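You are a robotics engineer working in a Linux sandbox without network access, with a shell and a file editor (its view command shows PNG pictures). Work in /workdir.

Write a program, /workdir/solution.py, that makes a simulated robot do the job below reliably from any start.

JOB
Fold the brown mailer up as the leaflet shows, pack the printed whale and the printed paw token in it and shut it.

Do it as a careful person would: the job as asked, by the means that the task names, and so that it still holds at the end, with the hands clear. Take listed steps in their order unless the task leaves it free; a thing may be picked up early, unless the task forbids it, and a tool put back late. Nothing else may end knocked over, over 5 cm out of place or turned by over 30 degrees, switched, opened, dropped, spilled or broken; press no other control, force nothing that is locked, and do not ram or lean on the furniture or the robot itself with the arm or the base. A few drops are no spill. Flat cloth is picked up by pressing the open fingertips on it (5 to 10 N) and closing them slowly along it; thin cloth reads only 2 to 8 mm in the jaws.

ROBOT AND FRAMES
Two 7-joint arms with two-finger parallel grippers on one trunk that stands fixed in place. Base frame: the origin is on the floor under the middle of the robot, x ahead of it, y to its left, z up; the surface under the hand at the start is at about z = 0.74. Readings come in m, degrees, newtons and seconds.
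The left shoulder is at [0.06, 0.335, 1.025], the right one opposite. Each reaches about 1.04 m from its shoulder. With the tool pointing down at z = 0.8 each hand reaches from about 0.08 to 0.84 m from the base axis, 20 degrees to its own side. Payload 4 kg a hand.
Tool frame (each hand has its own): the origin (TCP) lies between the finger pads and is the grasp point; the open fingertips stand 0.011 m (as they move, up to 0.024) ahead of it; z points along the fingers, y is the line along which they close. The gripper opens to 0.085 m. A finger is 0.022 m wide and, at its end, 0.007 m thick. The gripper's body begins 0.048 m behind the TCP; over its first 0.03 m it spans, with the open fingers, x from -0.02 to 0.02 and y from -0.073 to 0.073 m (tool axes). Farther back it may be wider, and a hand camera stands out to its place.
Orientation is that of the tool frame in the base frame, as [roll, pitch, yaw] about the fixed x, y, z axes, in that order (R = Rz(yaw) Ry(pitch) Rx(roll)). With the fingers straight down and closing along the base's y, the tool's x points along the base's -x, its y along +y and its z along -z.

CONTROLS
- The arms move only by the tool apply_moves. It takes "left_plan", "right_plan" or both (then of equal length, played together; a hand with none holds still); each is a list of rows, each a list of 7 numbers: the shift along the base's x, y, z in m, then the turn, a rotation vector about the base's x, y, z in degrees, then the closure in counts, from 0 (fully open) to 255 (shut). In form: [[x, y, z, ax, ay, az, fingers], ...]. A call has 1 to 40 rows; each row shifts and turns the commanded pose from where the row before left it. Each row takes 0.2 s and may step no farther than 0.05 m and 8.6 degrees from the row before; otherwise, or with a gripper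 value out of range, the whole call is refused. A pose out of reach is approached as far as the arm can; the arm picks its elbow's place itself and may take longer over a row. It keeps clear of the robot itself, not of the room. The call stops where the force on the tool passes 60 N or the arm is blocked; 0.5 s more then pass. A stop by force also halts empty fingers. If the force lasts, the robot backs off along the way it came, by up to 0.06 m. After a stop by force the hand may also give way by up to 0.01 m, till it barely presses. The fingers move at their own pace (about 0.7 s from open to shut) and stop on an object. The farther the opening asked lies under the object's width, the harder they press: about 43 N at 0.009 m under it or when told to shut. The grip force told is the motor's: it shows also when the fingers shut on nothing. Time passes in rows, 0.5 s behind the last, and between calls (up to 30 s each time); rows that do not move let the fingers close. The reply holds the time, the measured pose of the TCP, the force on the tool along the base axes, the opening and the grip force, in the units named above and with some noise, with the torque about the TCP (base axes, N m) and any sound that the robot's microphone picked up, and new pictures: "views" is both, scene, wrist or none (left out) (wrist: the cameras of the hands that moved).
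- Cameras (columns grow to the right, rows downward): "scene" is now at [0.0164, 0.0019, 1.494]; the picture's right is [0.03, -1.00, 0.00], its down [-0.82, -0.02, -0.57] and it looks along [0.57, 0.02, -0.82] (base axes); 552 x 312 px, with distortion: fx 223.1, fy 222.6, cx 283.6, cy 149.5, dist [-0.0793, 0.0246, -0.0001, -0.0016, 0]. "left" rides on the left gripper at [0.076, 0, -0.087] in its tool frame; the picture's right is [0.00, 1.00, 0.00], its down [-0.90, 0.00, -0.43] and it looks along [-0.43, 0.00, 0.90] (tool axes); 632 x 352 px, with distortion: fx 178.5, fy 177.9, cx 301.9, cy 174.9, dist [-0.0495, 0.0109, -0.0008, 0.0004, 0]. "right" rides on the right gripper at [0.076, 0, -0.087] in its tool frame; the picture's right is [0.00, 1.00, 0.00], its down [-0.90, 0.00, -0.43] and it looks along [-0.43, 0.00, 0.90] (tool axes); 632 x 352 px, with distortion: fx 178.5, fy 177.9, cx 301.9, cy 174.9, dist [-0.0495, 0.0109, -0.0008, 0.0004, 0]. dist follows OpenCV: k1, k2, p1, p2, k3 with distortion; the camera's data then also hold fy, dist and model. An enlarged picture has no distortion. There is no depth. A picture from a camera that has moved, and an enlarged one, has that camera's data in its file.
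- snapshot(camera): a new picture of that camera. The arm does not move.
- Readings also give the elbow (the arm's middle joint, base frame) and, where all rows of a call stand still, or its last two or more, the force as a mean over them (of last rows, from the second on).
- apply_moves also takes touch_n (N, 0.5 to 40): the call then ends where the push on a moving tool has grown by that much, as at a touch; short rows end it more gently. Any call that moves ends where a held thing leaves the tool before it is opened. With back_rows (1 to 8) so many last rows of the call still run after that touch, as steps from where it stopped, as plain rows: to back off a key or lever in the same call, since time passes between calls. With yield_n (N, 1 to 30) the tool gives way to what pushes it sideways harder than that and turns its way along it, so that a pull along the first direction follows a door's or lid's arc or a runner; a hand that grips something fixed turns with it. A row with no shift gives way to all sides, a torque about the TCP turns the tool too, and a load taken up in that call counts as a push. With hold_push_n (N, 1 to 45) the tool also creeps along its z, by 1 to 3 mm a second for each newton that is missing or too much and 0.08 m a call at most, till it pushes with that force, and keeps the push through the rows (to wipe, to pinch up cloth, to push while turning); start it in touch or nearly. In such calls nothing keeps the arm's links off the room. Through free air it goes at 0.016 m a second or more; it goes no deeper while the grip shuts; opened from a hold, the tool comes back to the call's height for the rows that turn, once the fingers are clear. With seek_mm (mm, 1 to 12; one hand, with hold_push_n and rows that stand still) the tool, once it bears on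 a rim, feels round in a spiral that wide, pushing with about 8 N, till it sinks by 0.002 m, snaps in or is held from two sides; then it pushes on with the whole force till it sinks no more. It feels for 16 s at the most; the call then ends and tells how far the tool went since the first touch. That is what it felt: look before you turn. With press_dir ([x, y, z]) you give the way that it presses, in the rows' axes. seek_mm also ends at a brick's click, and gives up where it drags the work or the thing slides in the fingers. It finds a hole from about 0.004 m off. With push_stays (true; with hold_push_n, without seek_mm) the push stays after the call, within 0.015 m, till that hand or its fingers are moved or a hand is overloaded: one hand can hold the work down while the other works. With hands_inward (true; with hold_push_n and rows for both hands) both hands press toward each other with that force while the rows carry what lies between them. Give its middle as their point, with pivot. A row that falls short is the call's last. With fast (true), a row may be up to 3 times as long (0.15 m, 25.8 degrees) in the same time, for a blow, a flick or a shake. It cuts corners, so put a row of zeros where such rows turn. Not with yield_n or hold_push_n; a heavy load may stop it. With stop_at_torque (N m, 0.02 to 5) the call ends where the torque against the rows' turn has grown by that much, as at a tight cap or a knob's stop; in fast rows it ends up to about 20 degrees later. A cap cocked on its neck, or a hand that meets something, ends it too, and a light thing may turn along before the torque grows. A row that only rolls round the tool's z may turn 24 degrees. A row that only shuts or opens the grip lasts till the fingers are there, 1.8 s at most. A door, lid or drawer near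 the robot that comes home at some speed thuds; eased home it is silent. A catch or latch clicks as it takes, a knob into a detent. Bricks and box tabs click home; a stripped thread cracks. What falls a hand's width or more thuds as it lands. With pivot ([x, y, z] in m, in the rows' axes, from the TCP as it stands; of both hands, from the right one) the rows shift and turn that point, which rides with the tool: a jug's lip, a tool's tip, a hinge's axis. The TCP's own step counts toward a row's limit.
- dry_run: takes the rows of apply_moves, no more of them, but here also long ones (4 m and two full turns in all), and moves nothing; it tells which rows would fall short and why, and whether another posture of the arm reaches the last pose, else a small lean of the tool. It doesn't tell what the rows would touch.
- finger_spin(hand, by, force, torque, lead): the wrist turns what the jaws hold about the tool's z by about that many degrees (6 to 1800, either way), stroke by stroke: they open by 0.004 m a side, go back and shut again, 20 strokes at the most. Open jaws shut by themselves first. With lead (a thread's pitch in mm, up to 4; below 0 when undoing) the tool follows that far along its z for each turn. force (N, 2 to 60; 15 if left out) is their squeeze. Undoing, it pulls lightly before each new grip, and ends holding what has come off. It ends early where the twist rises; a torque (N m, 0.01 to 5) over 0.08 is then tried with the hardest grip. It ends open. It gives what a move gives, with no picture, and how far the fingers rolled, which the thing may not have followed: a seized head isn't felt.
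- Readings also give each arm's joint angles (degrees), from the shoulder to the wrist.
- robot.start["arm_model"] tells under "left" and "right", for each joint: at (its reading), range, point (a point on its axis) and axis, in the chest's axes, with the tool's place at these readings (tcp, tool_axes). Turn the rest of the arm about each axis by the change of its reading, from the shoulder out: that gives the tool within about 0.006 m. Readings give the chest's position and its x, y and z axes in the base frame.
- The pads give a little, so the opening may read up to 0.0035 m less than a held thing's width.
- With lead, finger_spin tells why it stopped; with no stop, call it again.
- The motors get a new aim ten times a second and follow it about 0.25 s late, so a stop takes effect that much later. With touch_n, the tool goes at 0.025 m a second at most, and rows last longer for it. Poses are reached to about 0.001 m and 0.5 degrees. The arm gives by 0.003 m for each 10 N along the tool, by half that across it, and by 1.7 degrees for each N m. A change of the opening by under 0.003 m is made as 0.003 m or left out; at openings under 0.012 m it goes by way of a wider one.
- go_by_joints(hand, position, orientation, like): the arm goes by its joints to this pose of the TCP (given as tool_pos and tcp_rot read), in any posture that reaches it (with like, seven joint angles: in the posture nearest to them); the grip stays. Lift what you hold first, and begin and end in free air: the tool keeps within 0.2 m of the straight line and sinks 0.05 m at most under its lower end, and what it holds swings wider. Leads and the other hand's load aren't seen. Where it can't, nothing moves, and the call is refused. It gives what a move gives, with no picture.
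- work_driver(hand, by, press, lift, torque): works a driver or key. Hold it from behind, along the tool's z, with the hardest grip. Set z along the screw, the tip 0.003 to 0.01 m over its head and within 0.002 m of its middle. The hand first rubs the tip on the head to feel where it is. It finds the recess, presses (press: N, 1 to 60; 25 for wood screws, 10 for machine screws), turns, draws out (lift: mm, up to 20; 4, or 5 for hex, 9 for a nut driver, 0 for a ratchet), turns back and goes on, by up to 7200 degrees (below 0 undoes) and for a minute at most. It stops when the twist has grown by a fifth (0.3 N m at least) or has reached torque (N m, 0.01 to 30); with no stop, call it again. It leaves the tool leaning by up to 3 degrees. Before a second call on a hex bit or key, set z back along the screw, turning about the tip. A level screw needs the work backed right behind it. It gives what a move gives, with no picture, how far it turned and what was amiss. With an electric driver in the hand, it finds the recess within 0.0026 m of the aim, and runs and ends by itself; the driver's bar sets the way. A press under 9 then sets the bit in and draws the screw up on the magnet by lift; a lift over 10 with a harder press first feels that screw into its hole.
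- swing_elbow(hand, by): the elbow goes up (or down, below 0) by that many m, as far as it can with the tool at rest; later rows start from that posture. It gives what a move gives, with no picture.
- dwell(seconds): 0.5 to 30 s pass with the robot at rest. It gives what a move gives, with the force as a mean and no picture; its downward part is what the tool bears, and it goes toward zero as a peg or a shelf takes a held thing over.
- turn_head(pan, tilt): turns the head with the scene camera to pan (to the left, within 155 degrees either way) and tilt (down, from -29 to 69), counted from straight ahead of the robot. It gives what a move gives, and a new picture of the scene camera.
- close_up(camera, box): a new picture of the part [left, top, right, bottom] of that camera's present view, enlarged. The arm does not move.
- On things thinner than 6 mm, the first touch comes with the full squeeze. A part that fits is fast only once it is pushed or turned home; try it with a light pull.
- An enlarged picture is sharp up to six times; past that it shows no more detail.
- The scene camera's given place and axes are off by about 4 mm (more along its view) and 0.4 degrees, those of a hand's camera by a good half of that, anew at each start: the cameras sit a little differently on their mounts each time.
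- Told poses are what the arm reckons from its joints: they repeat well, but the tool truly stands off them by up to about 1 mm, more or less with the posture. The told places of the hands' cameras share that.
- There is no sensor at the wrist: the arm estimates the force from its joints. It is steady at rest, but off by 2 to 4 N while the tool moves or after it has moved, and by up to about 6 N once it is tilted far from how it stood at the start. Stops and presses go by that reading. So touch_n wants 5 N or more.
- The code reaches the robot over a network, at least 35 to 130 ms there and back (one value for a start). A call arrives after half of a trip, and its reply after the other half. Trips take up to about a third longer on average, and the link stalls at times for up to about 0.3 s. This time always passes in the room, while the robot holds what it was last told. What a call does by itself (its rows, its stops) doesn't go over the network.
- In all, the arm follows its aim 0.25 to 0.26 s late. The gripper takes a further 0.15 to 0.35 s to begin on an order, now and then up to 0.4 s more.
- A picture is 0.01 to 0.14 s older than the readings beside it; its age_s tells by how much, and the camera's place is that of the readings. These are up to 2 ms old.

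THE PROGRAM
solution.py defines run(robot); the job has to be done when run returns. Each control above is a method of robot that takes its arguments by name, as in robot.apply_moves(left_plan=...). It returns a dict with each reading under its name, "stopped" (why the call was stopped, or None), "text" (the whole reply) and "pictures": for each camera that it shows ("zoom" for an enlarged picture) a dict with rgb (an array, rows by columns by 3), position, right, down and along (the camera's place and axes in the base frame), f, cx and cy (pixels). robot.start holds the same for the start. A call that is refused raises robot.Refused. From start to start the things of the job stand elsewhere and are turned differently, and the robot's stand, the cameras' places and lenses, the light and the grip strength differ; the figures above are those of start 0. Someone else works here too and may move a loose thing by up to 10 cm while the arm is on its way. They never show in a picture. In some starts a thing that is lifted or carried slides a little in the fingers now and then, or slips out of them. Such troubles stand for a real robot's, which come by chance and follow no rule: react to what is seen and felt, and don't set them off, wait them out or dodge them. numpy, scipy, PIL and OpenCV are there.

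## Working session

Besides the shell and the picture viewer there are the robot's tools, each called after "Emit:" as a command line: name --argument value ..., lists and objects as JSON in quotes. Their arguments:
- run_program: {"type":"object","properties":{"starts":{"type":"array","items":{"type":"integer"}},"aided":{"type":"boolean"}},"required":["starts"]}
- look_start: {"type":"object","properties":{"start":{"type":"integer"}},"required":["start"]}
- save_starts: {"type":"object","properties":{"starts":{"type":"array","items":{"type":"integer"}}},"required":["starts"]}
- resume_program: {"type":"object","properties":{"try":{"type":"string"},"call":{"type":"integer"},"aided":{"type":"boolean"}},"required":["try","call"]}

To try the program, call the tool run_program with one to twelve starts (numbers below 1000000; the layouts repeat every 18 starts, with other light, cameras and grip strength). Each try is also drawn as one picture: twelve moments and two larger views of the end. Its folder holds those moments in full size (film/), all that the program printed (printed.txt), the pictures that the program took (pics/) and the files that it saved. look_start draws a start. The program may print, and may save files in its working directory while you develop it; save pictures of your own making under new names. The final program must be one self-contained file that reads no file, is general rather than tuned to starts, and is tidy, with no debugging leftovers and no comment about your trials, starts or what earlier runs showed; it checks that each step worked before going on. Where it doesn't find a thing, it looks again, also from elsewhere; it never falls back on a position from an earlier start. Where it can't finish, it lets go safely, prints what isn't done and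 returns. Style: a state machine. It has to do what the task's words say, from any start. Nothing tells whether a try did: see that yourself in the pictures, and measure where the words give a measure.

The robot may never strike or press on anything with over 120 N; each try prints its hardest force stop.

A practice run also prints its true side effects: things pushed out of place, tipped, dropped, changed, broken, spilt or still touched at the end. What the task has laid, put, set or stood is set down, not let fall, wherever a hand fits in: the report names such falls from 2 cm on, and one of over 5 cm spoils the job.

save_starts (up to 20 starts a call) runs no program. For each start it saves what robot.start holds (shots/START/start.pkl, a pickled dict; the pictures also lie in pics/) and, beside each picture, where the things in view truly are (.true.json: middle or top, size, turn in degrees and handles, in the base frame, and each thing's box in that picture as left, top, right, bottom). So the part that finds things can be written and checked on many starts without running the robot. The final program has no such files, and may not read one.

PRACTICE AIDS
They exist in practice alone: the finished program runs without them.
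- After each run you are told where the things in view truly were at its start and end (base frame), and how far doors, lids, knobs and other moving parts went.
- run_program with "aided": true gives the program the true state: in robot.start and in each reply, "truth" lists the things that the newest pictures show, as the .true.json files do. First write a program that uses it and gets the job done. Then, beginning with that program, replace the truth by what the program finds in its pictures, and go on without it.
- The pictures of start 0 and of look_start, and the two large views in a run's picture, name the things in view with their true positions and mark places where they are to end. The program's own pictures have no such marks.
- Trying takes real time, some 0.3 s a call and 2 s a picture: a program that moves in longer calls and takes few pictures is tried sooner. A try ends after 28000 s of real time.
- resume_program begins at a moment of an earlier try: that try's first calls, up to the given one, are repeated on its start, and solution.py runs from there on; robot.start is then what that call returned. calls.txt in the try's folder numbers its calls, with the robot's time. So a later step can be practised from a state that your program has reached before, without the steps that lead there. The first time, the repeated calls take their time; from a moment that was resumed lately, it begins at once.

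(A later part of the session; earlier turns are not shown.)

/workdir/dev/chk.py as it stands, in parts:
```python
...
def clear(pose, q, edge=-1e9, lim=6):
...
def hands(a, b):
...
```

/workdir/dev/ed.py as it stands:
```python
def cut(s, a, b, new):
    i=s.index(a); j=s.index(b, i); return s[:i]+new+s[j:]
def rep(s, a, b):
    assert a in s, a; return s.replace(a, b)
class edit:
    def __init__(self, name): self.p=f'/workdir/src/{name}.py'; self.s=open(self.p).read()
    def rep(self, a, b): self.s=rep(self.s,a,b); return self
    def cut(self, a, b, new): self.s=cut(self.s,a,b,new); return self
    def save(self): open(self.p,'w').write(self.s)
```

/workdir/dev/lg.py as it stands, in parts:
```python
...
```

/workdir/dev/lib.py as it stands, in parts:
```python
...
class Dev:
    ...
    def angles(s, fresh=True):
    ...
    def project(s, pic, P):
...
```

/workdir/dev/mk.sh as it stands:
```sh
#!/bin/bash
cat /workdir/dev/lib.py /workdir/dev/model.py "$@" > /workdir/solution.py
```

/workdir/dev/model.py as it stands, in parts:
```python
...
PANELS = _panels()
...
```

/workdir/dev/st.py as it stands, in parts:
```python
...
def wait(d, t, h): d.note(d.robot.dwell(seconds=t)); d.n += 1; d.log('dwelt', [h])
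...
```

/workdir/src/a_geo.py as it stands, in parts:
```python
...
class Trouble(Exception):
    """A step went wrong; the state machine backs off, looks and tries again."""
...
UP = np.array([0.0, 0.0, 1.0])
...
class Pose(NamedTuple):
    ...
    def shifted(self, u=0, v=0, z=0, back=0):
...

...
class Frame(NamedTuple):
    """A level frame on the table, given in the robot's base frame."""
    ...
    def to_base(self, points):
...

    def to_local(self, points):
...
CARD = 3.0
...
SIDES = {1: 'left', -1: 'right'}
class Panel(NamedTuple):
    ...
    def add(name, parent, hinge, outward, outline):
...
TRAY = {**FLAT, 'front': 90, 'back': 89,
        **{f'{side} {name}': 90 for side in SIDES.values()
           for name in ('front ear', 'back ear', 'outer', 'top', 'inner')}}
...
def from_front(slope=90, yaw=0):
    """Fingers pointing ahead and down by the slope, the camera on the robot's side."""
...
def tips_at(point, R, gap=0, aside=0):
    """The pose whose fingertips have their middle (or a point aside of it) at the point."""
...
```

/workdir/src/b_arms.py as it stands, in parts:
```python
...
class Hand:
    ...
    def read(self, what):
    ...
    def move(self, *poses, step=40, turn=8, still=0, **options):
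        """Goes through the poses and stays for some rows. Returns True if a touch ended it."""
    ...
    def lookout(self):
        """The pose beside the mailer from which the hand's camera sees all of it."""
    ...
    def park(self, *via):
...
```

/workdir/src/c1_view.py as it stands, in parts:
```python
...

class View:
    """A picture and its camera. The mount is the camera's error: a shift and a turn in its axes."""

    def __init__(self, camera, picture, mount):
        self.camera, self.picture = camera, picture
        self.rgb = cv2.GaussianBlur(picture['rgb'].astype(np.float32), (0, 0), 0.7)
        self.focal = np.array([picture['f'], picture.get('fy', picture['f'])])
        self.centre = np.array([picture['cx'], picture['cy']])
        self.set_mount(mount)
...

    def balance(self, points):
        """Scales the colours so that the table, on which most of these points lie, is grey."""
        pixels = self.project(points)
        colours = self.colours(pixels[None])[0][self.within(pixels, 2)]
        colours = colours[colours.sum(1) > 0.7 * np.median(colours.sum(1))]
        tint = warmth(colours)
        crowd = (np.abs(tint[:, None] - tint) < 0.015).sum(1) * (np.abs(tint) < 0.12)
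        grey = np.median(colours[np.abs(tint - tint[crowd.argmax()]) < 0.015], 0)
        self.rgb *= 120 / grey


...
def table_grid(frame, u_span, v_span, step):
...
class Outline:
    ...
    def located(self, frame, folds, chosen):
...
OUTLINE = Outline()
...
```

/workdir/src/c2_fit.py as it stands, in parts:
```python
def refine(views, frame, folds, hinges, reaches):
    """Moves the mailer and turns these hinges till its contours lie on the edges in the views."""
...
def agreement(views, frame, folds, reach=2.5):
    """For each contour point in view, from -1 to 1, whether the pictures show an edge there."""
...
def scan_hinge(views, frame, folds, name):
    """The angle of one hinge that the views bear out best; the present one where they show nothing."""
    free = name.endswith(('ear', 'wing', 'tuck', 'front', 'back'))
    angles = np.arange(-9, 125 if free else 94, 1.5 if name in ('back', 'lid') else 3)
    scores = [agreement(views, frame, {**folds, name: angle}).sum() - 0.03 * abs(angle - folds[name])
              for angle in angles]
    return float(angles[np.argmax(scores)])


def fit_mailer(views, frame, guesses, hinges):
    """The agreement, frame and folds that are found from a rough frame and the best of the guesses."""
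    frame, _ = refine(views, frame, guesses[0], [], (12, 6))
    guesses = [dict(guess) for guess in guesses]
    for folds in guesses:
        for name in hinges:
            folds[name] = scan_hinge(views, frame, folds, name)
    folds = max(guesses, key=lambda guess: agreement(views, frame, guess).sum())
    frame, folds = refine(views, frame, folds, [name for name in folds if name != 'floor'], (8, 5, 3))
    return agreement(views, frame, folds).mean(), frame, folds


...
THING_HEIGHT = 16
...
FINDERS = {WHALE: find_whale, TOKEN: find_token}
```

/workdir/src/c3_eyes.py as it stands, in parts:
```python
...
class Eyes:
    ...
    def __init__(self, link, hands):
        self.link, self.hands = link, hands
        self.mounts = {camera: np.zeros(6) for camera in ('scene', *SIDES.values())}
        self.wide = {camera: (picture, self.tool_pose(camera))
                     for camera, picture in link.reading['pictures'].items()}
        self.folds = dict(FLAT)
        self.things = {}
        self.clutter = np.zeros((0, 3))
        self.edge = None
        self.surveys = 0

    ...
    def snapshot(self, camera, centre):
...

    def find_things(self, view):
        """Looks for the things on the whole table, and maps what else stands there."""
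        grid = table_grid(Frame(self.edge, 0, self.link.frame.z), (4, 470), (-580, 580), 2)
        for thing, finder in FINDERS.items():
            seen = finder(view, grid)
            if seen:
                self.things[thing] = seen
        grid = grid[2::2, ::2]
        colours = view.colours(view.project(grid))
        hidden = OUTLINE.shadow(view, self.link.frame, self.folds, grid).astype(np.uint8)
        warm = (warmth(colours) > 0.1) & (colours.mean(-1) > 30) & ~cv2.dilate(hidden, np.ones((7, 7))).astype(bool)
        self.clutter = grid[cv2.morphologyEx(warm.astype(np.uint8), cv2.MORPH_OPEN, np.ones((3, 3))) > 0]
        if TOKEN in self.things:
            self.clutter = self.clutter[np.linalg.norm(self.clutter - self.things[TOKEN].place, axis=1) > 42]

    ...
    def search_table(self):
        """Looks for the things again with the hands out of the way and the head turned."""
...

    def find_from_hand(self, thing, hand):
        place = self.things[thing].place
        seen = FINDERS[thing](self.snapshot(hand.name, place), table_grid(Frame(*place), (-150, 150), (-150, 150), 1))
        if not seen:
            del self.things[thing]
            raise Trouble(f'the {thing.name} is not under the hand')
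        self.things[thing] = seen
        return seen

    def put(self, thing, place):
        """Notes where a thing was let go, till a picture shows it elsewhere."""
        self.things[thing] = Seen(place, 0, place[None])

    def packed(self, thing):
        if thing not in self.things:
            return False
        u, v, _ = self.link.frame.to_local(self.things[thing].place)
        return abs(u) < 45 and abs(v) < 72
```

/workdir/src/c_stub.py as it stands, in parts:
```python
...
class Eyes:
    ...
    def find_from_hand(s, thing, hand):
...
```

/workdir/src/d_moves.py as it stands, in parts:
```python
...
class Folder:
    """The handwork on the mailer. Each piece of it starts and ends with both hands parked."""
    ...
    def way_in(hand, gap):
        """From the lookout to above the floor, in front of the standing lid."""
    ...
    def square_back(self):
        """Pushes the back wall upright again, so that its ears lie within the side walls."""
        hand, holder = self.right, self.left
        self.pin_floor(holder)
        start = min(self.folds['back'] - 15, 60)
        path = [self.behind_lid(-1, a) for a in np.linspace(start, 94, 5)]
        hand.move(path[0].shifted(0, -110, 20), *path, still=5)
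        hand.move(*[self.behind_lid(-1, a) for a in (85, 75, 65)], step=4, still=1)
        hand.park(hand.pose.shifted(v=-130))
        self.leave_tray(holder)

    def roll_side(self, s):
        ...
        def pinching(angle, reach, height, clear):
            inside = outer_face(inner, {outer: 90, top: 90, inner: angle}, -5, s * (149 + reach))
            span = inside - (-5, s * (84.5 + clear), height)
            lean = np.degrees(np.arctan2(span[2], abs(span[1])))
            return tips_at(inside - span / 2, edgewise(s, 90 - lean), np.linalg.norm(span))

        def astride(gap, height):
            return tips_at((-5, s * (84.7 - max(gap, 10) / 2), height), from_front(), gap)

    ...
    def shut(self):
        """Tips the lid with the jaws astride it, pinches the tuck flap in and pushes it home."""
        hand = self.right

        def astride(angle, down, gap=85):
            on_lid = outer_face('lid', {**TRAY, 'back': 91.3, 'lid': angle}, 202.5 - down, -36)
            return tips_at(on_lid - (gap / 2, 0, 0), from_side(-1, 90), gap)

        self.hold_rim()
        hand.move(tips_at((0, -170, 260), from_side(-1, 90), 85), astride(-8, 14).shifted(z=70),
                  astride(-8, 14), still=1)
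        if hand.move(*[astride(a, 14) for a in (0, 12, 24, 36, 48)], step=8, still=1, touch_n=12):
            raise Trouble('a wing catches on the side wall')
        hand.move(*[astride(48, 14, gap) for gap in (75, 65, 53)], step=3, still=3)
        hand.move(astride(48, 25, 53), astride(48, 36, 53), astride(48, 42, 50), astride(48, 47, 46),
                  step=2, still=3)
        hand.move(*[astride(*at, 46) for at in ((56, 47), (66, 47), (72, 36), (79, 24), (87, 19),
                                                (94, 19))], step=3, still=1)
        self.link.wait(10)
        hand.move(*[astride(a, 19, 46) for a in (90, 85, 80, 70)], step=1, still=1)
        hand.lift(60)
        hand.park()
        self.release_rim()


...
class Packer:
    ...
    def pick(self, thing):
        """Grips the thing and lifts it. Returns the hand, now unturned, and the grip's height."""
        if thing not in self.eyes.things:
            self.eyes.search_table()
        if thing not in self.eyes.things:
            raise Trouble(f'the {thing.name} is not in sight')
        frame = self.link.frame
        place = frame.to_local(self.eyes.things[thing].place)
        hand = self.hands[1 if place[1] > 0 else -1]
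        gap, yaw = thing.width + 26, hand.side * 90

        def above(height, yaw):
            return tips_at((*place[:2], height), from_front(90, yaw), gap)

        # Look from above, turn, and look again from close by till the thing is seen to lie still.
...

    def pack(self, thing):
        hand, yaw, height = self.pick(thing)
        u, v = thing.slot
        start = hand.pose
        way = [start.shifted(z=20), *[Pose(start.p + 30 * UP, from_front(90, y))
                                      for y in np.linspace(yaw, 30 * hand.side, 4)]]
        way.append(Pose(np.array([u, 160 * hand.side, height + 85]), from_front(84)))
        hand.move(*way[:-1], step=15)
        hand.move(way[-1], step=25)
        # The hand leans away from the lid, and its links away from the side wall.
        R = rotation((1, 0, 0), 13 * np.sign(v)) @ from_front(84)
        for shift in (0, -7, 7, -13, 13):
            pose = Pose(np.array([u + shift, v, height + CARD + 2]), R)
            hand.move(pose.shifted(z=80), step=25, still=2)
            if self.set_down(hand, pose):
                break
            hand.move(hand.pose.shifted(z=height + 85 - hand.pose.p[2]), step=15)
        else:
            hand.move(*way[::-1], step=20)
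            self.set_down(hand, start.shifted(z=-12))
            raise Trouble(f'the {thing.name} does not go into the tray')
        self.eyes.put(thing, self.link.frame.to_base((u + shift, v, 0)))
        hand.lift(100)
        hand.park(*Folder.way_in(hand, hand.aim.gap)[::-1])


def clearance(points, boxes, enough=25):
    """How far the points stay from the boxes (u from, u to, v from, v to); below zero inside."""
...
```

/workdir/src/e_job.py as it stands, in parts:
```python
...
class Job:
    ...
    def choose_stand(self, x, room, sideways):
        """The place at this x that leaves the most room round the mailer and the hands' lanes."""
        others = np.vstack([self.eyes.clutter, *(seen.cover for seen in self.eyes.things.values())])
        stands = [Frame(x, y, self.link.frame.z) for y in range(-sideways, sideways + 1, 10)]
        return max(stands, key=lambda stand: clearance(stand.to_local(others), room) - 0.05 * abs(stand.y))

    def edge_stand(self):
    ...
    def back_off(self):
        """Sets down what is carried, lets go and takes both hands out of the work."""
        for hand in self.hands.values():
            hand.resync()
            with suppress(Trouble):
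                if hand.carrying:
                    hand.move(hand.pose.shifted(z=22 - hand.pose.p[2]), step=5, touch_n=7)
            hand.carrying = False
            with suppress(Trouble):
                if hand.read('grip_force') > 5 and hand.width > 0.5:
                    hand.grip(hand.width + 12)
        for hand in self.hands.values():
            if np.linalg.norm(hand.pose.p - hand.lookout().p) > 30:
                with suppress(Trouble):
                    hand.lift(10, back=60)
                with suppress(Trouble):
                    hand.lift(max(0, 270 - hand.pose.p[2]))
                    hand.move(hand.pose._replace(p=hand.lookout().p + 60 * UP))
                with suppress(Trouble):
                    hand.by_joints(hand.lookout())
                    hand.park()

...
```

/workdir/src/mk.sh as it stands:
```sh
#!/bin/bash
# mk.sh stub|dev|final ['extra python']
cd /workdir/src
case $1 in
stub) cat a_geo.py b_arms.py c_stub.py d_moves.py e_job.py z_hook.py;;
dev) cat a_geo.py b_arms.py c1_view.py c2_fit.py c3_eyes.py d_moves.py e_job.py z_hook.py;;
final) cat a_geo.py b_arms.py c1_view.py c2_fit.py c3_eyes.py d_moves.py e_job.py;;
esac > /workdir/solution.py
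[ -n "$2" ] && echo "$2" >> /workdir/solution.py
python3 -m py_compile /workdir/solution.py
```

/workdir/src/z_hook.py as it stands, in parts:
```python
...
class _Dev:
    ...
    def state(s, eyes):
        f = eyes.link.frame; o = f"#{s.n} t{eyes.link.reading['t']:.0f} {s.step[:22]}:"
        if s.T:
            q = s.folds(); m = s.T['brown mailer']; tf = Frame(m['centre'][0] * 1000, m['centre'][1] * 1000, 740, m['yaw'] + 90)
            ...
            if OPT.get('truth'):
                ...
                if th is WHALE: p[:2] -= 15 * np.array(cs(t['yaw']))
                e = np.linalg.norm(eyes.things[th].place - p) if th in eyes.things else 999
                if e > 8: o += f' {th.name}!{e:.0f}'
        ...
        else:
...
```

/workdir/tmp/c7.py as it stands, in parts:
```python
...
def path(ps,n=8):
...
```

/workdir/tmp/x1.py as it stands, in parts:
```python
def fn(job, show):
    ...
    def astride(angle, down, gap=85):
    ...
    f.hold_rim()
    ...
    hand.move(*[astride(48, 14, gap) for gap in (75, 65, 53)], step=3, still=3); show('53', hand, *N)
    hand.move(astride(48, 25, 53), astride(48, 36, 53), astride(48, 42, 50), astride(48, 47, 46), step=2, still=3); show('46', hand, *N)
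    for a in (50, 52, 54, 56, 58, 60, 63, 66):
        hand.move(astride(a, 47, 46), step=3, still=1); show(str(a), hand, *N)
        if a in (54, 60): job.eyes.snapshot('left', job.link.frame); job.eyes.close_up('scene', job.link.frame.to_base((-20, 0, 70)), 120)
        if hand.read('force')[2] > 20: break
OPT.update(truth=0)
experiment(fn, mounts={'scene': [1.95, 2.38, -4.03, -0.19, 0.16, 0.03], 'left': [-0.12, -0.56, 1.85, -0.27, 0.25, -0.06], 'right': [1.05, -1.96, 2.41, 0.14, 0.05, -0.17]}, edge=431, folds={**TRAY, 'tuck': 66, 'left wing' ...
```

```bash
cd /workdir; python3 dev/lg.py 052_start9 'roll the left' LO,LT,LI,LFE,LBE,FR,BA | head -42 | cut -c1-170; python3 dev/sum.py 052_start9 | head -16;  python3 dev/sum.py 052_start16 | head -12
```

```text
== roll the left wall over
#163 t379 roll_side:1069 L[-16 242 30] F[-1 -1 -1] w0.0 > FR=75 BA=82 LFE=91 LBE=92 M(474,-12,741,0,t0)
#164 t383 roll_side:1070 R[-53 -37 53] F[-1 2 -0] w63.8 > FR=75 BA=82 LFE=91 M(474,-12,741,0,t0)
#165 t385 roll_side:1071 R[-48 -41 58] F[-1 3 -1] w2.7 > FR=90 BA=80 LFE=91 M(476,-15,742,0,t0)
#166 t387 roll_side:1072 R[-48 -51 65] F[-1 2 1] w2.7 > FR=90 BA=80 LFE=91 M(476,-16,756,0,t10)
#167 t388 roll_side:1073 L[-15 210 22] F[-2 1 -1] w0.0 > FR=90 BA=80 LFE=91 M(476,-16,756,0,t10)
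#168 t390 roll_side:1074 R[-48 -41 58] F[-2 2 2] w2.7 > FR=90 BA=80 LFE=91 LO=10 LT=5 LI=4 M(476,-15,742,0,t0)
#169 t392 roll_side:1077 L[-15 98 122] F[-0 2 -1] w0.0 > FR=90 BA=80 LFE=91 LBE=92 LO=88 LT=7 LI=6 M(476,-15,742,0,t0)
#170 t395 roll_side:1078 L[-15 73 66] F[-1 1 2] w62.3 > FR=90 BA=80 LFE=91 LBE=92 LO=90 LT=76 LI=13 M(477,-15,741,0,t0)
#171 t398 roll_side:1079 L[-5 70 42] F[-0 -1 -1] w27.0 > FR=90 BA=81 LFE=91 LBE=89 LO=89 LT=83 LI=75 M(476,-15,742,0,t0)
#172 t402 roll_side:1081 L[-5 75 48] F[-0 -1 -1] w16.3 || row 8 (left hand): the held thing left the tool; the commanded pose is now the measured one > FR=90 BA=81 LFE=89
#173 t402 roll_side:1081 L[-5 77 48] F[-1 -2 -1] w16.7 > FR=90 BA=81 LFE=89 LBE=89 LO=89 LT=70 LI=102 M(476,-14,742,0,t0)
#174 t405 roll_side:1082 L[-5 79 48] F[-1 -3 0] w9.1 > FR=90 BA=81 LFE=90 LBE=90 LO=90 LT=70 LI=110 M(476,-14,741,0,t0)
#175 t407 roll_side:1083 L[-4 79 40] F[0 -2 5] w9.1 > FR=90 BA=81 LFE=90 LBE=90 LO=90 LT=72 LI=108 M(476,-14,741,0,t0)
#176 t409 grip:331 L[-5 79 40] F[-2 -2 4] w9.1 > FR=90 BA=81 LFE=90 LBE=89 LO=90 LT=73 LI=108 M(476,-14,742,0,t0)
#177 t411 press:344 L[-3 78 27] F[-4 3 30] w9.1 > FR=90 BA=81 LFE=90 LBE=90 LO=90 LT=78 LI=102 M(476,-14,742,0,t0)
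#178 t417 roll_side:1092 L[-2 78 27] F[-2 4 28] w9.1 > FR=90 BA=81 LFE=90 LBE=90 LO=90 LT=76 LI=105 M(476,-14,742,0,t0)
#179 t419 press:344 L[-2 78 27] F[-3 4 33] w9.1 > FR=90 BA=81 LFE=89 LBE=89 LO=90 LT=77 LI=104 M(476,-15,742,0,t0)
#180 t424 roll_side:1092 L[-2 78 27] F[-4 2 34] w9.1 > FR=90 BA=81 LFE=90 LBE=90 LO=90 LT=75 LI=106 M(476,-15,742,0,t0)
#181 t426 press:344 L[-2 78 27] F[-4 3 34] w9.1 > FR=90 BA=81 LFE=90 LBE=90 LO=90 LT=75 LI=105 M(476,-15,742,0,t0)
#182 t432 roll_side:1092 L[-2 77 27] F[-3 4 32] w9.1 > FR=89 BA=81 LFE=90 LBE=90 LO=90 LT=74 LI=106 M(476,-15,742,0,t0)
#183 t434 press:344 L[-2 77 27] F[-4 4 34] w9.1 > FR=89 BA=81 LFE=90 LBE=90 LO=90 LT=75 LI=106 M(476,-15,742,0,t0)
#184 t440 roll_side:1092 L[-1 77 27] F[-4 2 36] w9.1 > FR=90 BA=81 LFE=90 LBE=90 LO=90 LT=74 LI=106 M(477,-15,742,0,t0)
#185 t441 roll_side:1094 L[-1 77 27] F[0 -1 17] w9.1 > FR=90 BA=81 LFE=90 LBE=90 LO=90 LT=74 LI=106 M(476,-15,742,0,t0)
#186 t443 grip:331 L[-1 77 27] F[1 -0 -2] w30.4 > FR=90 BA=81 LFE=89 LBE=89 LO=89 LT=68 LI=101 M(476,-14,742,0,t0)
#187 t445 lift:335 L[-5 79 72] F[0 -1 -1] w30.8 > FR=90 BA=81 LFE=89 LBE=89 LO=87 LT=58 LI=88 M(477,-11,745,0,t2)
#188 t446 roll_side:1098 L[-5 79 98] F[-0 1 -1] w30.4 > FR=90 BA=81 LFE=89 LBE=87 LO=60 LT=47 LI=64 M(477,-12,745,0,t2)
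#189 t448 grip:331 L[-6 78 97] F[1 1 1] w0.0 > FR=90 BA=81 LFE=89 LBE=87 LO=51 LT=47 LI=66 M(477,-12,745,0,t2)
#190 t449 feel_down:340 L[-6 78 92] F[1 0 3] w0.0 > FR=90 BA=81 LFE=89 LBE=87 LO=50 LT=49 LI=69 M(477,-13,744,0,t1)
#191 t451 feel_down:341 L[-6 78 88] F[0 0 2] w0.0 || row 5 (left hand): touch > FR=90 BA=81 LFE=89 LBE=88 LO=50 LT=49 LI=69 M(477,-15,742,0,t0)
#192 t453 press:344 L[-6 72 86] F[-4 -1 28] w0.0 > FR=90 BA=82 LFE=89 LBE=105 LO=56 LT=48 LI=70 M(477,-15,742,0,t0)
#193 t455 lift:335 L[-6 78 130] F[-1 0 -2] w0.0 > FR=90 BA=81 LFE=89 LBE=90 LO=51 LT=45 LI=63 M(477,-15,742,0,t0)
#194 t459 park:364 L[0 317 210] F[-1 1 -0] w60.0 > FR=90 BA=81 LFE=89 LBE=90 LO=51 LI=63 M(477,-15,742,0,t0)
#195 t461 grip:331 R[-48 -40 58] F[-1 1 -1] w39.9 > FR=84 BA=81 LFE=89 LBE=90 LO=51 LI=63 M(477,-15,741,0,t0)
#196 t464 lift:335 R[-47 -75 139] F[-1 1 -0] w39.9 > FR=84 BA=81 LFE=89 LI=63 M(477,-15,741,0,t0)
#197 t466 park:364 R[-0 -317 210] F[-2 3 -1] w60.0 > LFE=89 LO=51 LT=45 LI=63 M(477,-15,741,0,t0)
#201 t466 roll the left wall ove: FR=84 BA=81 LFE=89 LBE=90 LO=51 LT=45 LI=63 M(477,-15,741,0,t0) | err [0.3 0.3 -0.1] LBE+5 LI+23 LT+41 TU+22 LFE+8 fit0.60
== roll the left wall over
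#202 t473 roll_side:1069 L[-15 151 84] F[-0 1 -0] w80.2 > FR=84 BA=81 LFE=89 LBE=90 LO=51 LT=45 LI=63 M(477,-15,741,0,t0)
#203 t476 roll_side:1070 R[-55 -36 52] F[-1 2 1] w63.8 > FR=84 BA=81 LFE=89 LBE=90 LO=51 LT=45 LI=63 M(477,-15,741,0,t0)
#204 t478 roll_side:1071 R[-49 -40 57] F[-0 2 -0] w2.7 > FR=89 BA=80 LFE=89 LBE=90 LO=51 LT=45 LI=62 M(477,-16,742,0,t1)
#205 t479 roll_side:1072 R[-49 -50 64] F[-2 2 -0] w2.7 > FR=90 BA=80 LFE=89 LBE=90 LO=51 LT=45 LI=62 M(477,-18,757,0,t10)
===== 052_start9
17 find things: M476,-149,24 f00
29 slide blank to the: M381,-39,2 FR+5 f64
41 slide blank to the: M384,-22,1 FR+4 f70
60 lift lid: BA=28 M384,-24,-1 FR+4 f68
76 raise front wall: FR=84 M(390,-24,764,-1,t27) err [-4.9 -0.3 -0.1] f91
98 raise back wall: BA=82 M384,-24,-1 f66
110 slide mailer back: BA=77 M473,-13,0 TU+10 f70
129 fold left ears in: FR=75 BA=73 LFE=93 LBE=92 M474,-12,0 TU+20 f71
148 fold right ears in: RFE=93 RBE=93 M474,-12,0 TU+19 LFE+4 f69
162 square back wall: BA=82 M474,-12,0 TU+18 LFE+5 f68
201 roll left wall ove: FR=84 LO=51 LT=45 LI=63 M477,-15,0 LBE+5 TU+22 LFE+8 f60
234 roll left wall ove: FR=90 BA=88 LO=90 LT=94 LI=85 M478,-16,0 LBE+5 TU+9 LFE+8 f67
265 roll right wall ov: RFE=89 RBE=89 RO=90 RT=94 RI=85 M478,-16,0 LBE+4 RFE+8 LFE+8 f86
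286 pack whale: M478,-16,0 RFE+8 LFE+8 whale!12 w[ 5. 35. 11.]y6t0 p[ 31. -382. 8.]y-86t0 f86
307 pack token: M478,-16,0 RFE+9 LFE+8 whale!12 w[ 5. 35. 11.]y6t0 token!10 p[ -4. -31. 11.]y-89t0 f86
===== 052_start16
17 find things: M476,178,2 f00
29 slide blank to the: M386,14,-2 whale!10 f63
48 lift lid: BA=27 M384,13,-2 f57
64 raise front wall: FR=81 M385,13,-2 f69
86 raise back wall: BA=82 M384,13,-2 f65
98 slide mailer back: BA=75 M475,100,-4 f93
110 slide mailer back: M464,43,1 f93
122 slide mailer back: M467,105,-2 f92
141 fold left ears in: FR=72 LFE=93 LBE=91 M467,104,-2 f87
160 fold right ears in: LFE=90 RFE=93 RBE=91 M467,104,-2 f84
174 square back wall: BA=82 M467,105,-2 f85
```

```bash
cd /workdir; for s in 1 5 8 15 16; do echo "-- $s"; python3 dev/lg.py 052_start$s 'roll the left' LO,LT,LI,BA | sed -n '10,22p' | grep -v "park\|lift" | sed -E 's/ \|\| row [^>]*//; s/ M\(.*//; s/ t[0-9]+ / /' | cut -c1-130; done; python3 dev/lg.py 052_start9 'roll the left' LO,LT,LI,BA | sed -n '48,62p' | sed -E 's/ \|\| row [^>]*//; s/ M\(.*//; s/ t[0-9]+ / /' | cut -c1-130
```

```text
-- 1
#183 roll_side:1079 L[-5 70 43] F[2 -3 -1] w28.1 > BA=80 LO=90 LT=69 LI=88
#184 roll_side:1081 L[-6 76 48] F[1 -3 -2] w14.7 > BA=80 LO=89 LT=68 LI=104
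#185 roll_side:1082 L[-6 79 48] F[1 -2 1] w9.2 > BA=80 LO=90 LT=68 LI=112
#186 roll_side:1083 L[-5 78 40] F[2 -4 6] w9.2 > BA=80 LO=90 LT=69 LI=111
#187 grip:331 L[-5 78 40] F[2 -2 5] w9.2 > BA=80 LO=90 LT=68 LI=112
#188 press:344 L[-5 78 40] F[-2 0 34] w9.2 > BA=80 LO=90 LT=69 LI=111
#189 roll_side:1092 L[-4 78 37] F[-3 0 28] w9.2 > BA=81 LO=90 LT=78 LI=102
#190 press:344 L[-4 78 36] F[-5 1 32] w9.2 > BA=81 LO=90 LT=79 LI=101
#191 roll_side:1092 L[-3 78 33] F[-3 0 28] w9.2 || heard: click > BA=87 LO=90 LT=87 LI=94
#192 press:344 L[-3 78 33] F[-4 1 34] w9.2 > BA=87 LO=90 LT=88 LI=93
#193 roll_side:1094 L[-3 78 33] F[1 -2 18] w9.2 > BA=88 LO=90 LT=88 LI=93
#194 grip:331 L[-4 78 33] F[1 -2 1] w29.9 > BA=88 LO=90 LT=86 LI=93
-- 5
#158 roll_side:1079 L[-4 69 46] F[0 2 1] w34.0> BA=81 LO=90 LT=82 LI=64
#159 roll_side:1079 L[-5 71 43] F[-0 2 -1] w26.8 > BA=82 LO=89 LT=84 LI=73
#160 roll_side:1081 L[-5 76 47] F[-0 -1 -4] w17.6 > BA=82 LO=89 LT=79 LI=90
#161 roll_side:1082 L[-5 80 47] F[-2 -1 -2] w9.6 > BA=82 LO=90 LT=70 LI=110
#162 roll_side:1083 L[-4 79 39] F[0 1 4] w9.6 > BA=82 LO=90 LT=74 LI=106
#163 grip:331 L[-5 79 39] F[2 1 2] w9.2 > BA=82 LO=90 LT=74 LI=106
#164 press:344 L[-3 79 27] F[-7 8 34] w9.2 || heard: click > BA=84 LO=90 LT=80 LI=100
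#165 roll_side:1094 L[-3 79 27] F[-2 5 17] w9.2 > BA=88 LO=90 LT=80 LI=100
#166 grip:331 L[-4 80 27] F[1 0 -1] w29.6 > BA=88 LO=90 LT=79 LI=100
#168 roll_side:1098 L[-6 79 98] F[-0 1 -1] w29.6 > BA=88 LO=90 LT=79 LI=100
#169 grip:331 L[-6 79 98] F[-0 1 -1] w0.0 > BA=88 LO=90 LT=79 LI=100
#170 feel_down:340 L[-5 79 92] F[-0 1 0] w0.0 > BA=88 LO=90 LT=79 LI=100
-- 8
#171 roll_side:1079 L[-5 68 46] F[0 -1 3] w35.2> BA=81 LO=90 LT=81 LI=63
#172 roll_side:1079 L[-4 70 43] F[1 -2 0] w28.0 > BA=82 LO=90 LT=83 LI=73
#173 roll_side:1081 L[-5 77 47] F[2 -1 -4] w15.7 > BA=82 LO=89 LT=75 LI=96
#174 roll_side:1082 L[-5 79 47] F[2 -1 -3] w9.1 > BA=82 LO=90 LT=69 LI=111
#175 roll_side:1083 L[-4 78 41] F[0 -1 5] w9.6 > BA=82 LO=90 LT=70 LI=110
#176 grip:331 L[-4 78 41] F[0 -2 4] w9.1 > BA=82 LO=90 LT=71 LI=109
#177 press:344 L[-4 78 41] F[-6 5 34] w9.1 > BA=82 LO=90 LT=73 LI=107
#178 roll_side:1092 L[-3 78 37] F[-3 4 28] w9.6 || heard: click > BA=88 LO=90 LT=85 LI=95
#179 press:344 L[-3 78 37] F[-5 6 35] w9.6 > BA=88 LO=90 LT=86 LI=94
#180 roll_side:1094 L[-3 78 37] F[-2 3 19] w9.6 > BA=88 LO=90 LT=86 LI=94
#181 grip:331 L[-4 78 37] F[1 0 1] w30.1 > BA=88 LO=90 LT=85 LI=94
#183 roll_side:1098 L[-6 78 99] F[1 1 0] w30.1 > BA=88 LO=90 LT=85 LI=94
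-- 15
#159 roll_side:1079 L[-6 70 44] F[0 -2 -2] w28.8 > BA=81 LO=89 LT=84 LI=72
#160 roll_side:1081 L[-6 75 49] F[-1 -2 -2] w15.5> BA=81 LO=89 LT=71 LI=100
#161 roll_side:1081 L[-5 76 48] F[-2 -3 -1] w15.1 > BA=81 LO=89 LT=71 LI=100
#162 roll_side:1082 L[-6 79 47] F[-2 -3 0] w9.2 > BA=81 LO=90 LT=70 LI=110
#163 roll_side:1083 L[-5 79 41] F[-2 -2 6] w9.7 > BA=81 LO=90 LT=76 LI=104
#164 grip:331 L[-5 79 41] F[-1 -3 5] w9.2 > BA=81 LO=90 LT=76 LI=104
#165 press:344 L[-3 79 27] F[-5 2 32] w9.2 || heard: click > BA=88 LO=90 LT=82 LI=99
#166 roll_side:1094 L[-3 79 27] F[-1 -1 14] w9.2 > BA=88 LO=90 LT=82 LI=99
#167 grip:331 L[-3 79 27] F[-2 -1 1] w29.6 > BA=88 LO=90 LT=80 LI=99
#169 roll_side:1098 L[-5 79 98] F[-1 -0 1] w29.6 > BA=88 LO=90 LT=80 LI=99
#170 grip:331 L[-5 78 98] F[-1 -0 1] w0.0 > BA=88 LO=90 LT=80 LI=99
#171 feel_down:340 L[-5 79 92] F[0 -0 0] w0.0 > BA=88 LO=90 LT=80 LI=99
-- 16
#183 roll_side:1079 L[-5 70 43] F[2 -3 -1] w28.1 > BA=80 LO=90 LT=69 LI=88
#184 roll_side:1081 L[-6 76 48] F[1 -3 -2] w14.7 > BA=80 LO=89 LT=68 LI=104
#185 roll_side:1082 L[-6 79 48] F[1 -2 1] w9.2 > BA=80 LO=90 LT=68 LI=112
#186 roll_side:1083 L[-5 78 40] F[2 -4 6] w9.2 > BA=80 LO=90 LT=69 LI=111
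#187 grip:331 L[-5 78 40] F[2 -2 5] w9.2 > BA=80 LO=90 LT=68 LI=112
#188 press:344 L[-5 78 40] F[-2 0 34] w9.2 > BA=80 LO=90 LT=69 LI=111
#189 roll_side:1092 L[-4 78 37] F[-3 0 28] w9.2 > BA=81 LO=90 LT=78 LI=102
#190 press:344 L[-4 78 36] F[-5 1 32] w9.2 > BA=81 LO=90 LT=79 LI=101
#191 roll_side:1092 L[-3 78 33] F[-3 0 28] w9.2 || heard: click > BA=87 LO=90 LT=87 LI=94
#192 press:344 L[-3 78 33] F[-4 1 34] w9.2 > BA=87 LO=90 LT=88 LI=93
#193 roll_side:1094 L[-3 78 33] F[1 -2 18] w9.2 > BA=88 LO=90 LT=88 LI=93
#194 grip:331 L[-4 78 33] F[1 -2 1] w29.9 > BA=88 LO=90 LT=86 LI=93
#211 roll_side:1081 L[-5 77 49] F[-1 -1 -0] w17.1 > BA=80 LO=89 LT=68 LI=103
#212 roll_side:1082 L[-6 79 49] F[0 -4 0] w9.1 > BA=80 LO=90 LT=69 LI=111
#213 roll_side:1083 L[-4 79 42] F[0 -2 8] w9.1 > BA=80 LO=90 LT=70 LI=110
#214 grip:331 L[-4 79 42] F[0 -2 8] w9.1 > BA=80 LO=90 LT=70 LI=110
#215 press:344 L[-3 79 31] F[-4 3 26] w9.1 > BA=80 LO=90 LT=73 LI=107
#216 roll_side:1092 L[-2 78 27] F[-1 -0 20] w9.1 || heard: click > BA=87 LO=90 LT=80 LI=101
#217 press:344 L[-2 78 27] F[-4 2 34] w9.1 > BA=88 LO=90 LT=80 LI=100
#218 roll_side:1094 L[-2 78 27] F[0 -2 16] w9.1 > BA=88 LO=90 LT=80 LI=100
#219 grip:331 L[-2 78 27] F[0 -0 -0] w30.4 > BA=88 LO=90 LT=79 LI=100
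#220 lift:335 L[-6 80 73] F[0 0 -1] w30.4 > BA=88 LO=90 LT=79 LI=100
#221 roll_side:1098 L[-5 79 99] F[0 0 -2] w30.4 > BA=88 LO=90 LT=79 LI=100
#222 grip:331 L[-5 79 99] F[0 0 -2] w0.0 > BA=88 LO=90 LT=79 LI=100
#223 feel_down:340 L[-5 78 93] F[0 -0 0] w0.0 > BA=88 LO=90 LT=79 LI=100
#224 feel_down:341 L[-5 78 87] F[-0 0 1] w0.0> BA=88 LO=90 LT=79 LI=100
#225 press:344 L[-5 77 85] F[-7 4 31] w0.0 > BA=88 LO=90 LT=94 LI=85
```

```bash
cd /workdir; cat > tmp/e.py <<'E'
exec(open('/workdir/dev/ed.py').read())
edit('c1_view').rep('''    def balance(self, points):''','''    def blot(self, points):
        """Paints the table's grey over what lies between these points."""
        hull = cv2.convexHull(self.project(points).round().astype(np.int32))
        cv2.fillConvexPoly(self.rgb, hull, (GREY,) * 3)
        cv2.polylines(self.rgb, [hull], True, (GREY,) * 3, 3)

    def balance(self, points):''').rep('self.rgb *= 120 / grey','self.rgb *= GREY / grey').rep('''class View:''','''GREY = 120


class View:''').save()
edit('c2_fit').rep('''    scores = [agreement(views, frame, {**folds, name: angle}).sum() - 0.03 * abs(angle - folds[name])
              for angle in angles]
    return float(angles[np.argmax(scores)])
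''','''    marks = [agreement(views, frame, {**folds, name: angle}) for angle in angles]
    # Close to the rim the lid's edges double those of the walls, so there their number must not count.
    scores = np.array([500 * mark.mean() if name == 'lid' else mark.sum() for mark in marks])
    return float(angles[np.argmax(scores - 0.03 * np.abs(angles - folds[name]))])


def latched(folds):
    """The folds that the standing side walls hold fast."""
    sides = tuple(side for side in SIDES.values() if folds[f'{side} outer'] > 82)
    return {name: angle for name, angle in TRAY.items()
            if angle and sides and name.startswith((*sides, 'front'))}
''').rep('''    frame, folds = refine(views, frame, folds, [name for name in folds if name != 'floor'], (8, 5, 3))
''','''    fast = {'floor': folds['floor'], **latched(folds)}
    frame, folds = refine(views, frame, {**folds, **fast}, [name for name in folds if name not in fast], (8, 5, 3))
''').save()
edit('c3_eyes').rep('''        self.things = {}
''','''        self.things = {}
        self.stowed = set()
        self.mirages = []
''').cut('''    def find_things(self, view):''','''        grid = grid[2::2, ::2]''','''    def table_only(self, view):
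        """Paints the mailer out of the view."""
        for index in range(len(PANELS)):
            view.blot(OUTLINE.located(self.link.frame, self.folds, OUTLINE.panel == index))
        return view

    def find_things(self, view):
        """Looks for the things on the whole table, and maps what else stands there."""
        grid = table_grid(Frame(self.edge, 0, self.link.frame.z), (4, 470), (-580, 580), 2)
        self.table_only(view)
        for cover in self.mirages:
            view.blot(cover + THING_HEIGHT / 2 * UP)
        for thing, finder in FINDERS.items():
            seen = finder(view, grid)
            if seen:
                self.things[thing] = seen
''').cut('''    def find_from_hand(self, thing, hand):''','''\n\n\n''' if False else '''    def put(self''','''    def find_from_hand(self, thing, hand):
        """Looks closely round the place where the thing is thought to lie."""
        before = self.things.pop(thing)
        view = self.table_only(self.snapshot(hand.name, before.place))
        seen = FINDERS[thing](view, table_grid(Frame(*before.place), (-150, 150), (-150, 150), 1))
        if not seen:
            self.mirages.append(before.cover)
            raise Trouble(f'the {thing.name} is not under the hand')
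        self.things[thing] = seen
        return seen

    def find_in_tray(self, thing, hand):
        view = self.snapshot(hand.name, self.link.frame)
        grid = table_grid(Frame(*self.link.frame[:3]), (-60, 60), (-85, 85), 1)
        return FINDERS[thing](view, grid + CARD * UP) is not None

''').save()
e=edit('c3_eyes'); e.s=e.s[:e.s.index('    def put(self')]+'''    def note_stowed(self, thing):
        self.stowed.add(thing)
        self.things.pop(thing, None)

    def packed(self, thing):
        """Whether the thing was put in the tray and has not shown on the table since."""
        return thing in self.stowed and thing not in self.things


'''
e.rep('''        for hand in self.hands.values():
            hand.move(hand.lookout().shifted(-40''','''        self.mirages.clear()
        for hand in self.hands.values():
            hand.move(hand.lookout().shifted(-40''').save()
edit('d_moves').rep('''        hand.move(path[0].shifted(0, -110, 20), *path, still=5)
''','''        hand.move(path[0].shifted(0, -110, 20), *path, still=1)
        self.link.wait(25)
''').rep('''        self.eyes.put(thing, self.link.frame.to_base((u + shift, v, 0)))
''','''        self.eyes.note_stowed(thing)
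''').rep('''        if thing not in self.eyes.things:
            self.eyes.search_table()
        if thing not in self.eyes.things:
            raise Trouble(f'the {thing.name} is not in sight')
''','').rep('''    def pack(self, thing):
''','''    def search_tray(self, thing):
        """Looks whether a thing that is nowhere on the table has slipped into the tray."""
        for hand in self.hands.values():
            way = Folder.way_in(hand, 85)[0], tips_at((15, 20 * hand.side, 95), from_front(100), 85)
            hand.move(*way, still=2)
            found = self.eyes.find_in_tray(thing, hand)
            hand.park(way[0])
            if found:
                return self.eyes.note_stowed(thing)
        raise Trouble(f'the {thing.name} is not in sight')

    def pack(self, thing):
        if thing not in self.eyes.things:
            self.eyes.search_table()
        if thing not in self.eyes.things:
            return self.search_tray(thing)
''').cut('''        hand.move(astride(48, 25, 53)''','''        self.link.wait(10)''','''        hand.move(astride(48, 25, 53), astride(48, 36, 53), astride(48, 42, 50), astride(48, 47, 46),
                  step=2, still=3)
        if hand.move(*[astride(*at, 46) for at in ((54, 49), (60, 51), (66, 50), (72, 36), (79, 24))],
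                     step=3, touch_n=20):
            raise Trouble('the tuck flap catches')
        hand.move(astride(87, 19, 46), astride(94, 19, 46), step=3, still=1)
''').save()
edit('e_job').rep('''        stands = [Frame(x, y, self.link.frame.z) for y in range(-sideways, sideways + 1, 10)]
        return max(stands, key=lambda stand: clearance(stand.to_local(others), room) - 0.05 * abs(stand.y))
''','''        _, now, z, _ = self.link.frame

        def merit(y):
            return clearance(Frame(x, y, z).to_local(others), room) - 0.05 * abs(y) + 6 * (y == now)

        return Frame(x, max([*range(-sideways, sideways + 1, 10), np.clip(now, -sideways, sideways)], key=merit), z)
''').save()
edit('z_hook').rep("if th in eyes.things else 999","if th in eyes.things else 0 if th in eyes.stowed else 999").save()
E
python3 tmp/e.py; src/mk.sh dev "OPT.update(truth=1,tries=2); resumed(8,11,edge=331,folds={'front':75,'back':73,'left front ear':92,'left back ear':92,'right front ear':92,'right back ear':92})"; grep -n "edge" runs/052_start9/printed.txt | head -3
```

```text
(no output)
```

Emit:
resume_program --try "052_start9" --call 148 --aided true

```text
start 9: the program ran to its end; ended at 540 s after 88 calls; force stops 0; side effects: none; picture: runs/054_start9/film.png
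truly, at the start (base frame, m): brown mailer middle [0.476, -0.149, 0.741], turned -66.0 degrees; printed whale middle [0.551, 0.257, 0.748], turned 123.0 degrees; brown mailer inside top [0.479, -0.147, 0.743], turned -66.0 degrees; printed paw token middle [0.509, -0.398, 0.748], turned -86.0 degrees; brown mailer left lid wing middle [0.58, -0.001, 0.741], turned to 0.0 degrees (shut 90.0, open 0.0); brown mailer left back ear middle [0.505, -0.025, 0.741], turned to 0.0 degrees (shut 90.0, open 0.0); brown mailer left inner wall middle [0.404, 0.014, 0.741], turned to -0.0 degrees (shut 90.0, open 0.0); brown mailer left wall top middle [0.417, -0.015, 0.741], turned to -0.0 degrees (shut 90.0, open 0.0); brown mailer right front ear middle [0.446, -0.273, 0.741], turned to -0.0 degrees (shut 90.0, open 0.0); brown mailer left outer wall middle [0.43, -0.046, 0.741], turned to -0.0 degrees (shut 90.0, open 0.0); brown mailer right wall top middle [0.535, -0.282, 0.741], turned to -0.0 degrees (shut 90.0, open 0.0); brown mailer right outer wall middle [0.521, -0.252, 0.741], turned to -0.0 degrees (shut 90.0, open 0.0); brown mailer lid middle [0.618, -0.086, 0.741], turned to -0.0 degrees (shut 90.0, open 0.0); brown mailer right inner wall middle [0.547, -0.312, 0.741], turned to -0.0 degrees (shut 90.0, open 0.0); brown mailer back wall middle [0.548, -0.117, 0.741], turned to -0.0 degrees (shut 90.0, open 0.0); brown mailer tuck flap middle [0.685, -0.057, 0.741], turned to -0.0 degrees (shut 90.0, open 0.0)
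truly, at the end (base frame, m): brown mailer middle [0.475, -0.013, 0.741], turned -90.0 degrees; printed whale middle [0.551, 0.257, 0.748], turned 123.0 degrees; brown mailer inside top [0.479, -0.013, 0.743], turned -90.0 degrees; printed paw token middle [0.509, -0.398, 0.748], turned -86.0 degrees; brown mailer right lid wing middle [0.525, -0.107, 0.848], turned to 0.0 degrees (shut 90.0, open 0.0); brown mailer left lid wing middle [0.525, 0.08, 0.848], turned to 0.1 degrees (shut 90.0, open 0.0); shipping box middle [0.645, -0.419, 0.77], turned 89.0 degrees; brown mailer right wall top middle [0.474, -0.094, 0.8], turned to 94.2 degrees (shut 90.0, open 0.0); brown mailer left wall top middle [0.475, 0.067, 0.8], turned to 94.1 degrees (shut 90.0, open 0.0); brown mailer right outer wall middle [0.474, -0.097, 0.771], turned to 89.5 degrees (shut 90.0, open 0.0); brown mailer left outer wall middle [0.475, 0.07, 0.771], turned to 89.5 degrees (shut 90.0, open 0.0); brown mailer right back ear middle [0.502, -0.093, 0.77], turned to 89.4 degrees (shut 90.0, open 0.0); brown mailer right front ear middle [0.447, -0.093, 0.769], turned to 89.4 degrees (shut 90.0, open 0.0); brown mailer left back ear middle [0.503, 0.067, 0.77], turned to 89.4 degrees (shut 90.0, open 0.0); brown mailer left front ear middle [0.447, 0.067, 0.769], turned to 89.4 degrees (shut 90.0, open 0.0); brown mailer right inner wall middle [0.474, -0.09, 0.771], turned to 85.1 degrees (shut 90.0, open 0.0)
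truly, parts that move: brown mailer left lid wing turns from 90 (shut) to 0 (open) degrees: 0 at the start, 0 to 0.1 on the way, 0.1 at the end; brown mailer left back ear turns from 90 (shut) to 0 (open) degrees: 0 at the start, -8.4 to 157.4 on the way, 89.4 at the end; brown mailer left inner wall turns from 90 (shut) to 0 (open) degrees: -0 at the start, -0 to 110.2 on the way, 85.2 at the end; brown mailer left wall top turns from 90 (shut) to 0 (open) degrees: -0 at the start, -0 to 94.2 on the way, 94.1 at the end; brown mailer right front ear turns from 90 (shut) to 0 (open) degrees: -0 at the start, -13.4 to 158.1 on the way, 89.4 at the end; brown mailer left outer wall turns from 90 (shut) to 0 (open) degrees: -0 at the start, -0 to 90.5 on the way, 89.5 at the end; brown mailer right wall top turns from 90 (shut) to 0 (open) degrees: -0 at the start, -0.4 to 98.2 on the way, 94.2 at the end; brown mailer right outer wall turns from 90 (shut) to 0 (open) degrees: -0 at the start, -0 to 90.5 on the way, 89.5 at the end
#7 t341 : LFE=91 LBE=92 RBE=93 M(474,-12,741,0,t0) | err [4.2 4.1 0.2] whale!9 fit0.47
#22 t398 square the back wall: FR=75 BA=82 LFE=84 LBE=92 RFE=93 RBE=93 M(474,-12,741,0,t0) | err [4.2 4.4 0.1] LFE+4 whale!9 fit0.41
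#56 t473 roll the left wall ove: FR=90 BA=88 LFE=89 LBE=89 LO=90 LT=94 LI=85 RFE=93 RBE=93 M(475,-13,741,0,t0) | err [3.8 4.4 0.1] LI+5 RW+5 LT-4 TU-8 whale!9 fit0.29
#88 t540 roll the right wall ov: FR=90 BA=89 LFE=89 LBE=89 LO=90 LT=94 LI=85 RFE=89 RBE=89 RO=90 RT=94 RI=85 M(475,-13,741,0,t0) | err [ 3.3 3.8 -0. ] RI+5 LI+5 RT-4 LT-4 whale!9 fit0.45
The mailer is folded, packed and shut.
real 358s
```

```bash
cd /workdir; python3 dev/lg.py 054 'square' BA,LI,LBE,RBE,TU | sed -E 's/ \|\| row [^>]*//; s/ M\(.*//; s/ t[0-9]+ / /' | cut -c1-130;  python3 dev/lg.py 054 'roll the left' LO,LT,LI,BA | sed -n '1,24p' | sed -E 's/ \|\| row [^>]*//; s/ M\(.*//; s/ t[0-9]+ / /' | cut -c1-130
```

```text
== square the back wall
#8 pin_floor:1034 L[-10 24 45] F[-1 -0 -1] w40.3 > BA=72 LBE=92 RBE=93
#9 feel_down:340 L[-10 24 32] F[0 -0 0] w40.3 > BA=72 LBE=92 RBE=93
#10 feel_down:341 L[-10 24 26] F[-0 -0 1] w40.3> BA=72 LBE=92 RBE=93
#11 press:344 L[-10 23 25] F[-6 5 35] w42.6 > BA=72 LBE=92 RBE=93
#12 square_back:1062 R[50 -70 192] F[-2 2 -1] w0.0 > BA=93 LI=2 LBE=92 RBE=93
#13 wait:252 > BA=93 LI=2 LBE=92 RBE=93
#14 square_back:1064 R[141 -70 168] F[-2 3 1] w0.0 > BA=83 LBE=92 RBE=93
#15 park:364 R[-1 -315 210] F[-2 1 -1] w60.0 > BA=83 LBE=92 RBE=93
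#16 lift:335 L[-10 25 30] F[-1 1 -2] w44.5> BA=82 LBE=92 RBE=93
#17 lift:335 L[-10 23 125] F[-0 0 -1] w39.5 > BA=82 LBE=92 RBE=93
#18 park:364 L[-1 316 210] F[-1 0 -2] w59.7 > RBE=93
#22 square the back wall: BA=82 LBE=92 RBE=93
== roll the left wall over
#23 roll_side:1105 L[-15 243 30] F[-1 1 -0] w0.0 > BA=82
#24 roll_side:1106 R[-54 -37 53] F[-1 2 -0] w63.8 > BA=82
#25 roll_side:1107 R[-48 -41 58] F[-1 2 1] w2.7 > BA=80
#26 roll_side:1108 R[-48 -51 65] F[-2 2 1] w2.7 > BA=80
#27 roll_side:1109 L[-15 211 23] F[0 2 -0] w0.0 > BA=80
#28 roll_side:1110 R[-48 -40 58] F[-2 2 3] w2.7 > BA=80 LO=10 LT=5 LI=4
#29 roll_side:1113 L[-15 98 123] F[-1 3 -1] w0.0 > BA=80 LO=87 LT=7 LI=6
#30 roll_side:1114 L[-15 74 67] F[-0 0 1] w62.3 > BA=80 LO=90 LT=75 LI=12
#31 roll_side:1115 L[-5 70 43] F[1 -2 0] w28.1 > BA=81 LO=89 LT=83 LI=74
#32 roll_side:1117 L[-4 76 49] F[-1 -1 -2] w16.0> BA=81 LO=89 LT=77 LI=93
#33 roll_side:1117 L[-6 77 49] F[-0 -2 -2] w16.0 > BA=81 LO=89 LT=77 LI=93
#34 roll_side:1118 L[-5 79 49] F[0 -3 2] w9.1 > BA=81 LO=90 LT=70 LI=110
#35 roll_side:1119 L[-4 79 44] F[-0 -2 12] w9.1 > BA=81 LO=90 LT=74 LI=106
#36 grip:331 L[-4 79 43] F[-1 -2 12] w9.1 > BA=81 LO=90 LT=75 LI=105
#37 press:344 L[-3 79 33] F[-1 1 27] w9.1 > BA=81 LO=90 LT=79 LI=102
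#38 roll_side:1128 L[-3 79 28] F[1 -0 17] w9.1 || heard: click > BA=88 LO=90 LT=84 LI=96
#39 press:344 L[-2 79 27] F[-2 4 35] w9.1 > BA=88 LO=90 LT=85 LI=96
#40 roll_side:1130 L[-2 79 27] F[2 0 17] w9.1 > BA=88 LO=90 LT=85 LI=96
#41 grip:331 L[-2 79 26] F[0 -0 0] w30.4 > BA=88 LO=90 LT=83 LI=96
#42 lift:335 L[-6 80 72] F[-0 0 -2] w30.4 > BA=88 LO=90 LT=83 LI=96
#43 roll_side:1134 L[-5 78 98] F[0 0 -1] w30.4 > BA=88 LO=90 LT=83 LI=96
#44 grip:331 L[-5 78 98] F[0 0 -0] w0.0 > BA=88 LO=90 LT=83 LI=96
#45 feel_down:340 L[-5 78 92] F[-1 0 1] w0.0 > BA=88 LO=90 LT=83 LI=96
```

```bash
cd /workdir; cat > tmp/e.py <<'E'
exec(open('/workdir/dev/ed.py').read())
edit('d_moves').rep('''        hand.move(path[0].shifted(0, -110, 20), *path, still=1)
        self.link.wait(25)
''','''        hand.move(path[0].shifted(0, -110, 20), *path, still=5)
''').rep("inner: angle}, -5, s * (149 + reach))","inner: angle}, -22, s * (149 + reach))").rep("span = inside - (-5,","span = inside - (-22,").rep("tips_at((-5, s * (84.7","tips_at((-22, s * (84.7").save()
E
python3 tmp/e.py; src/mk.sh dev "OPT.update(truth=1,tries=1,print=0); resumed(9,10,edge=381,folds={'front':75,'back':82,'left front ear':92,'left back ear':92,'right front ear':92,'right back ear':92})"
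cat > dev/rl.sh <<'E'
python3 /workdir/dev/lg.py $1 "roll the ${2:-left}" LO,LT,LI,BA,FR,RO,RT,RI | sed -E 's/ \|\| row [^>]*//; s/ M\(.*//; s/ t[0-9]+ / /' | grep -v "park:" | cut -c1-130 | sed -n "${3:-9,30}p"
E
chmod +x dev/rl.sh
```

```text
(no output)
```

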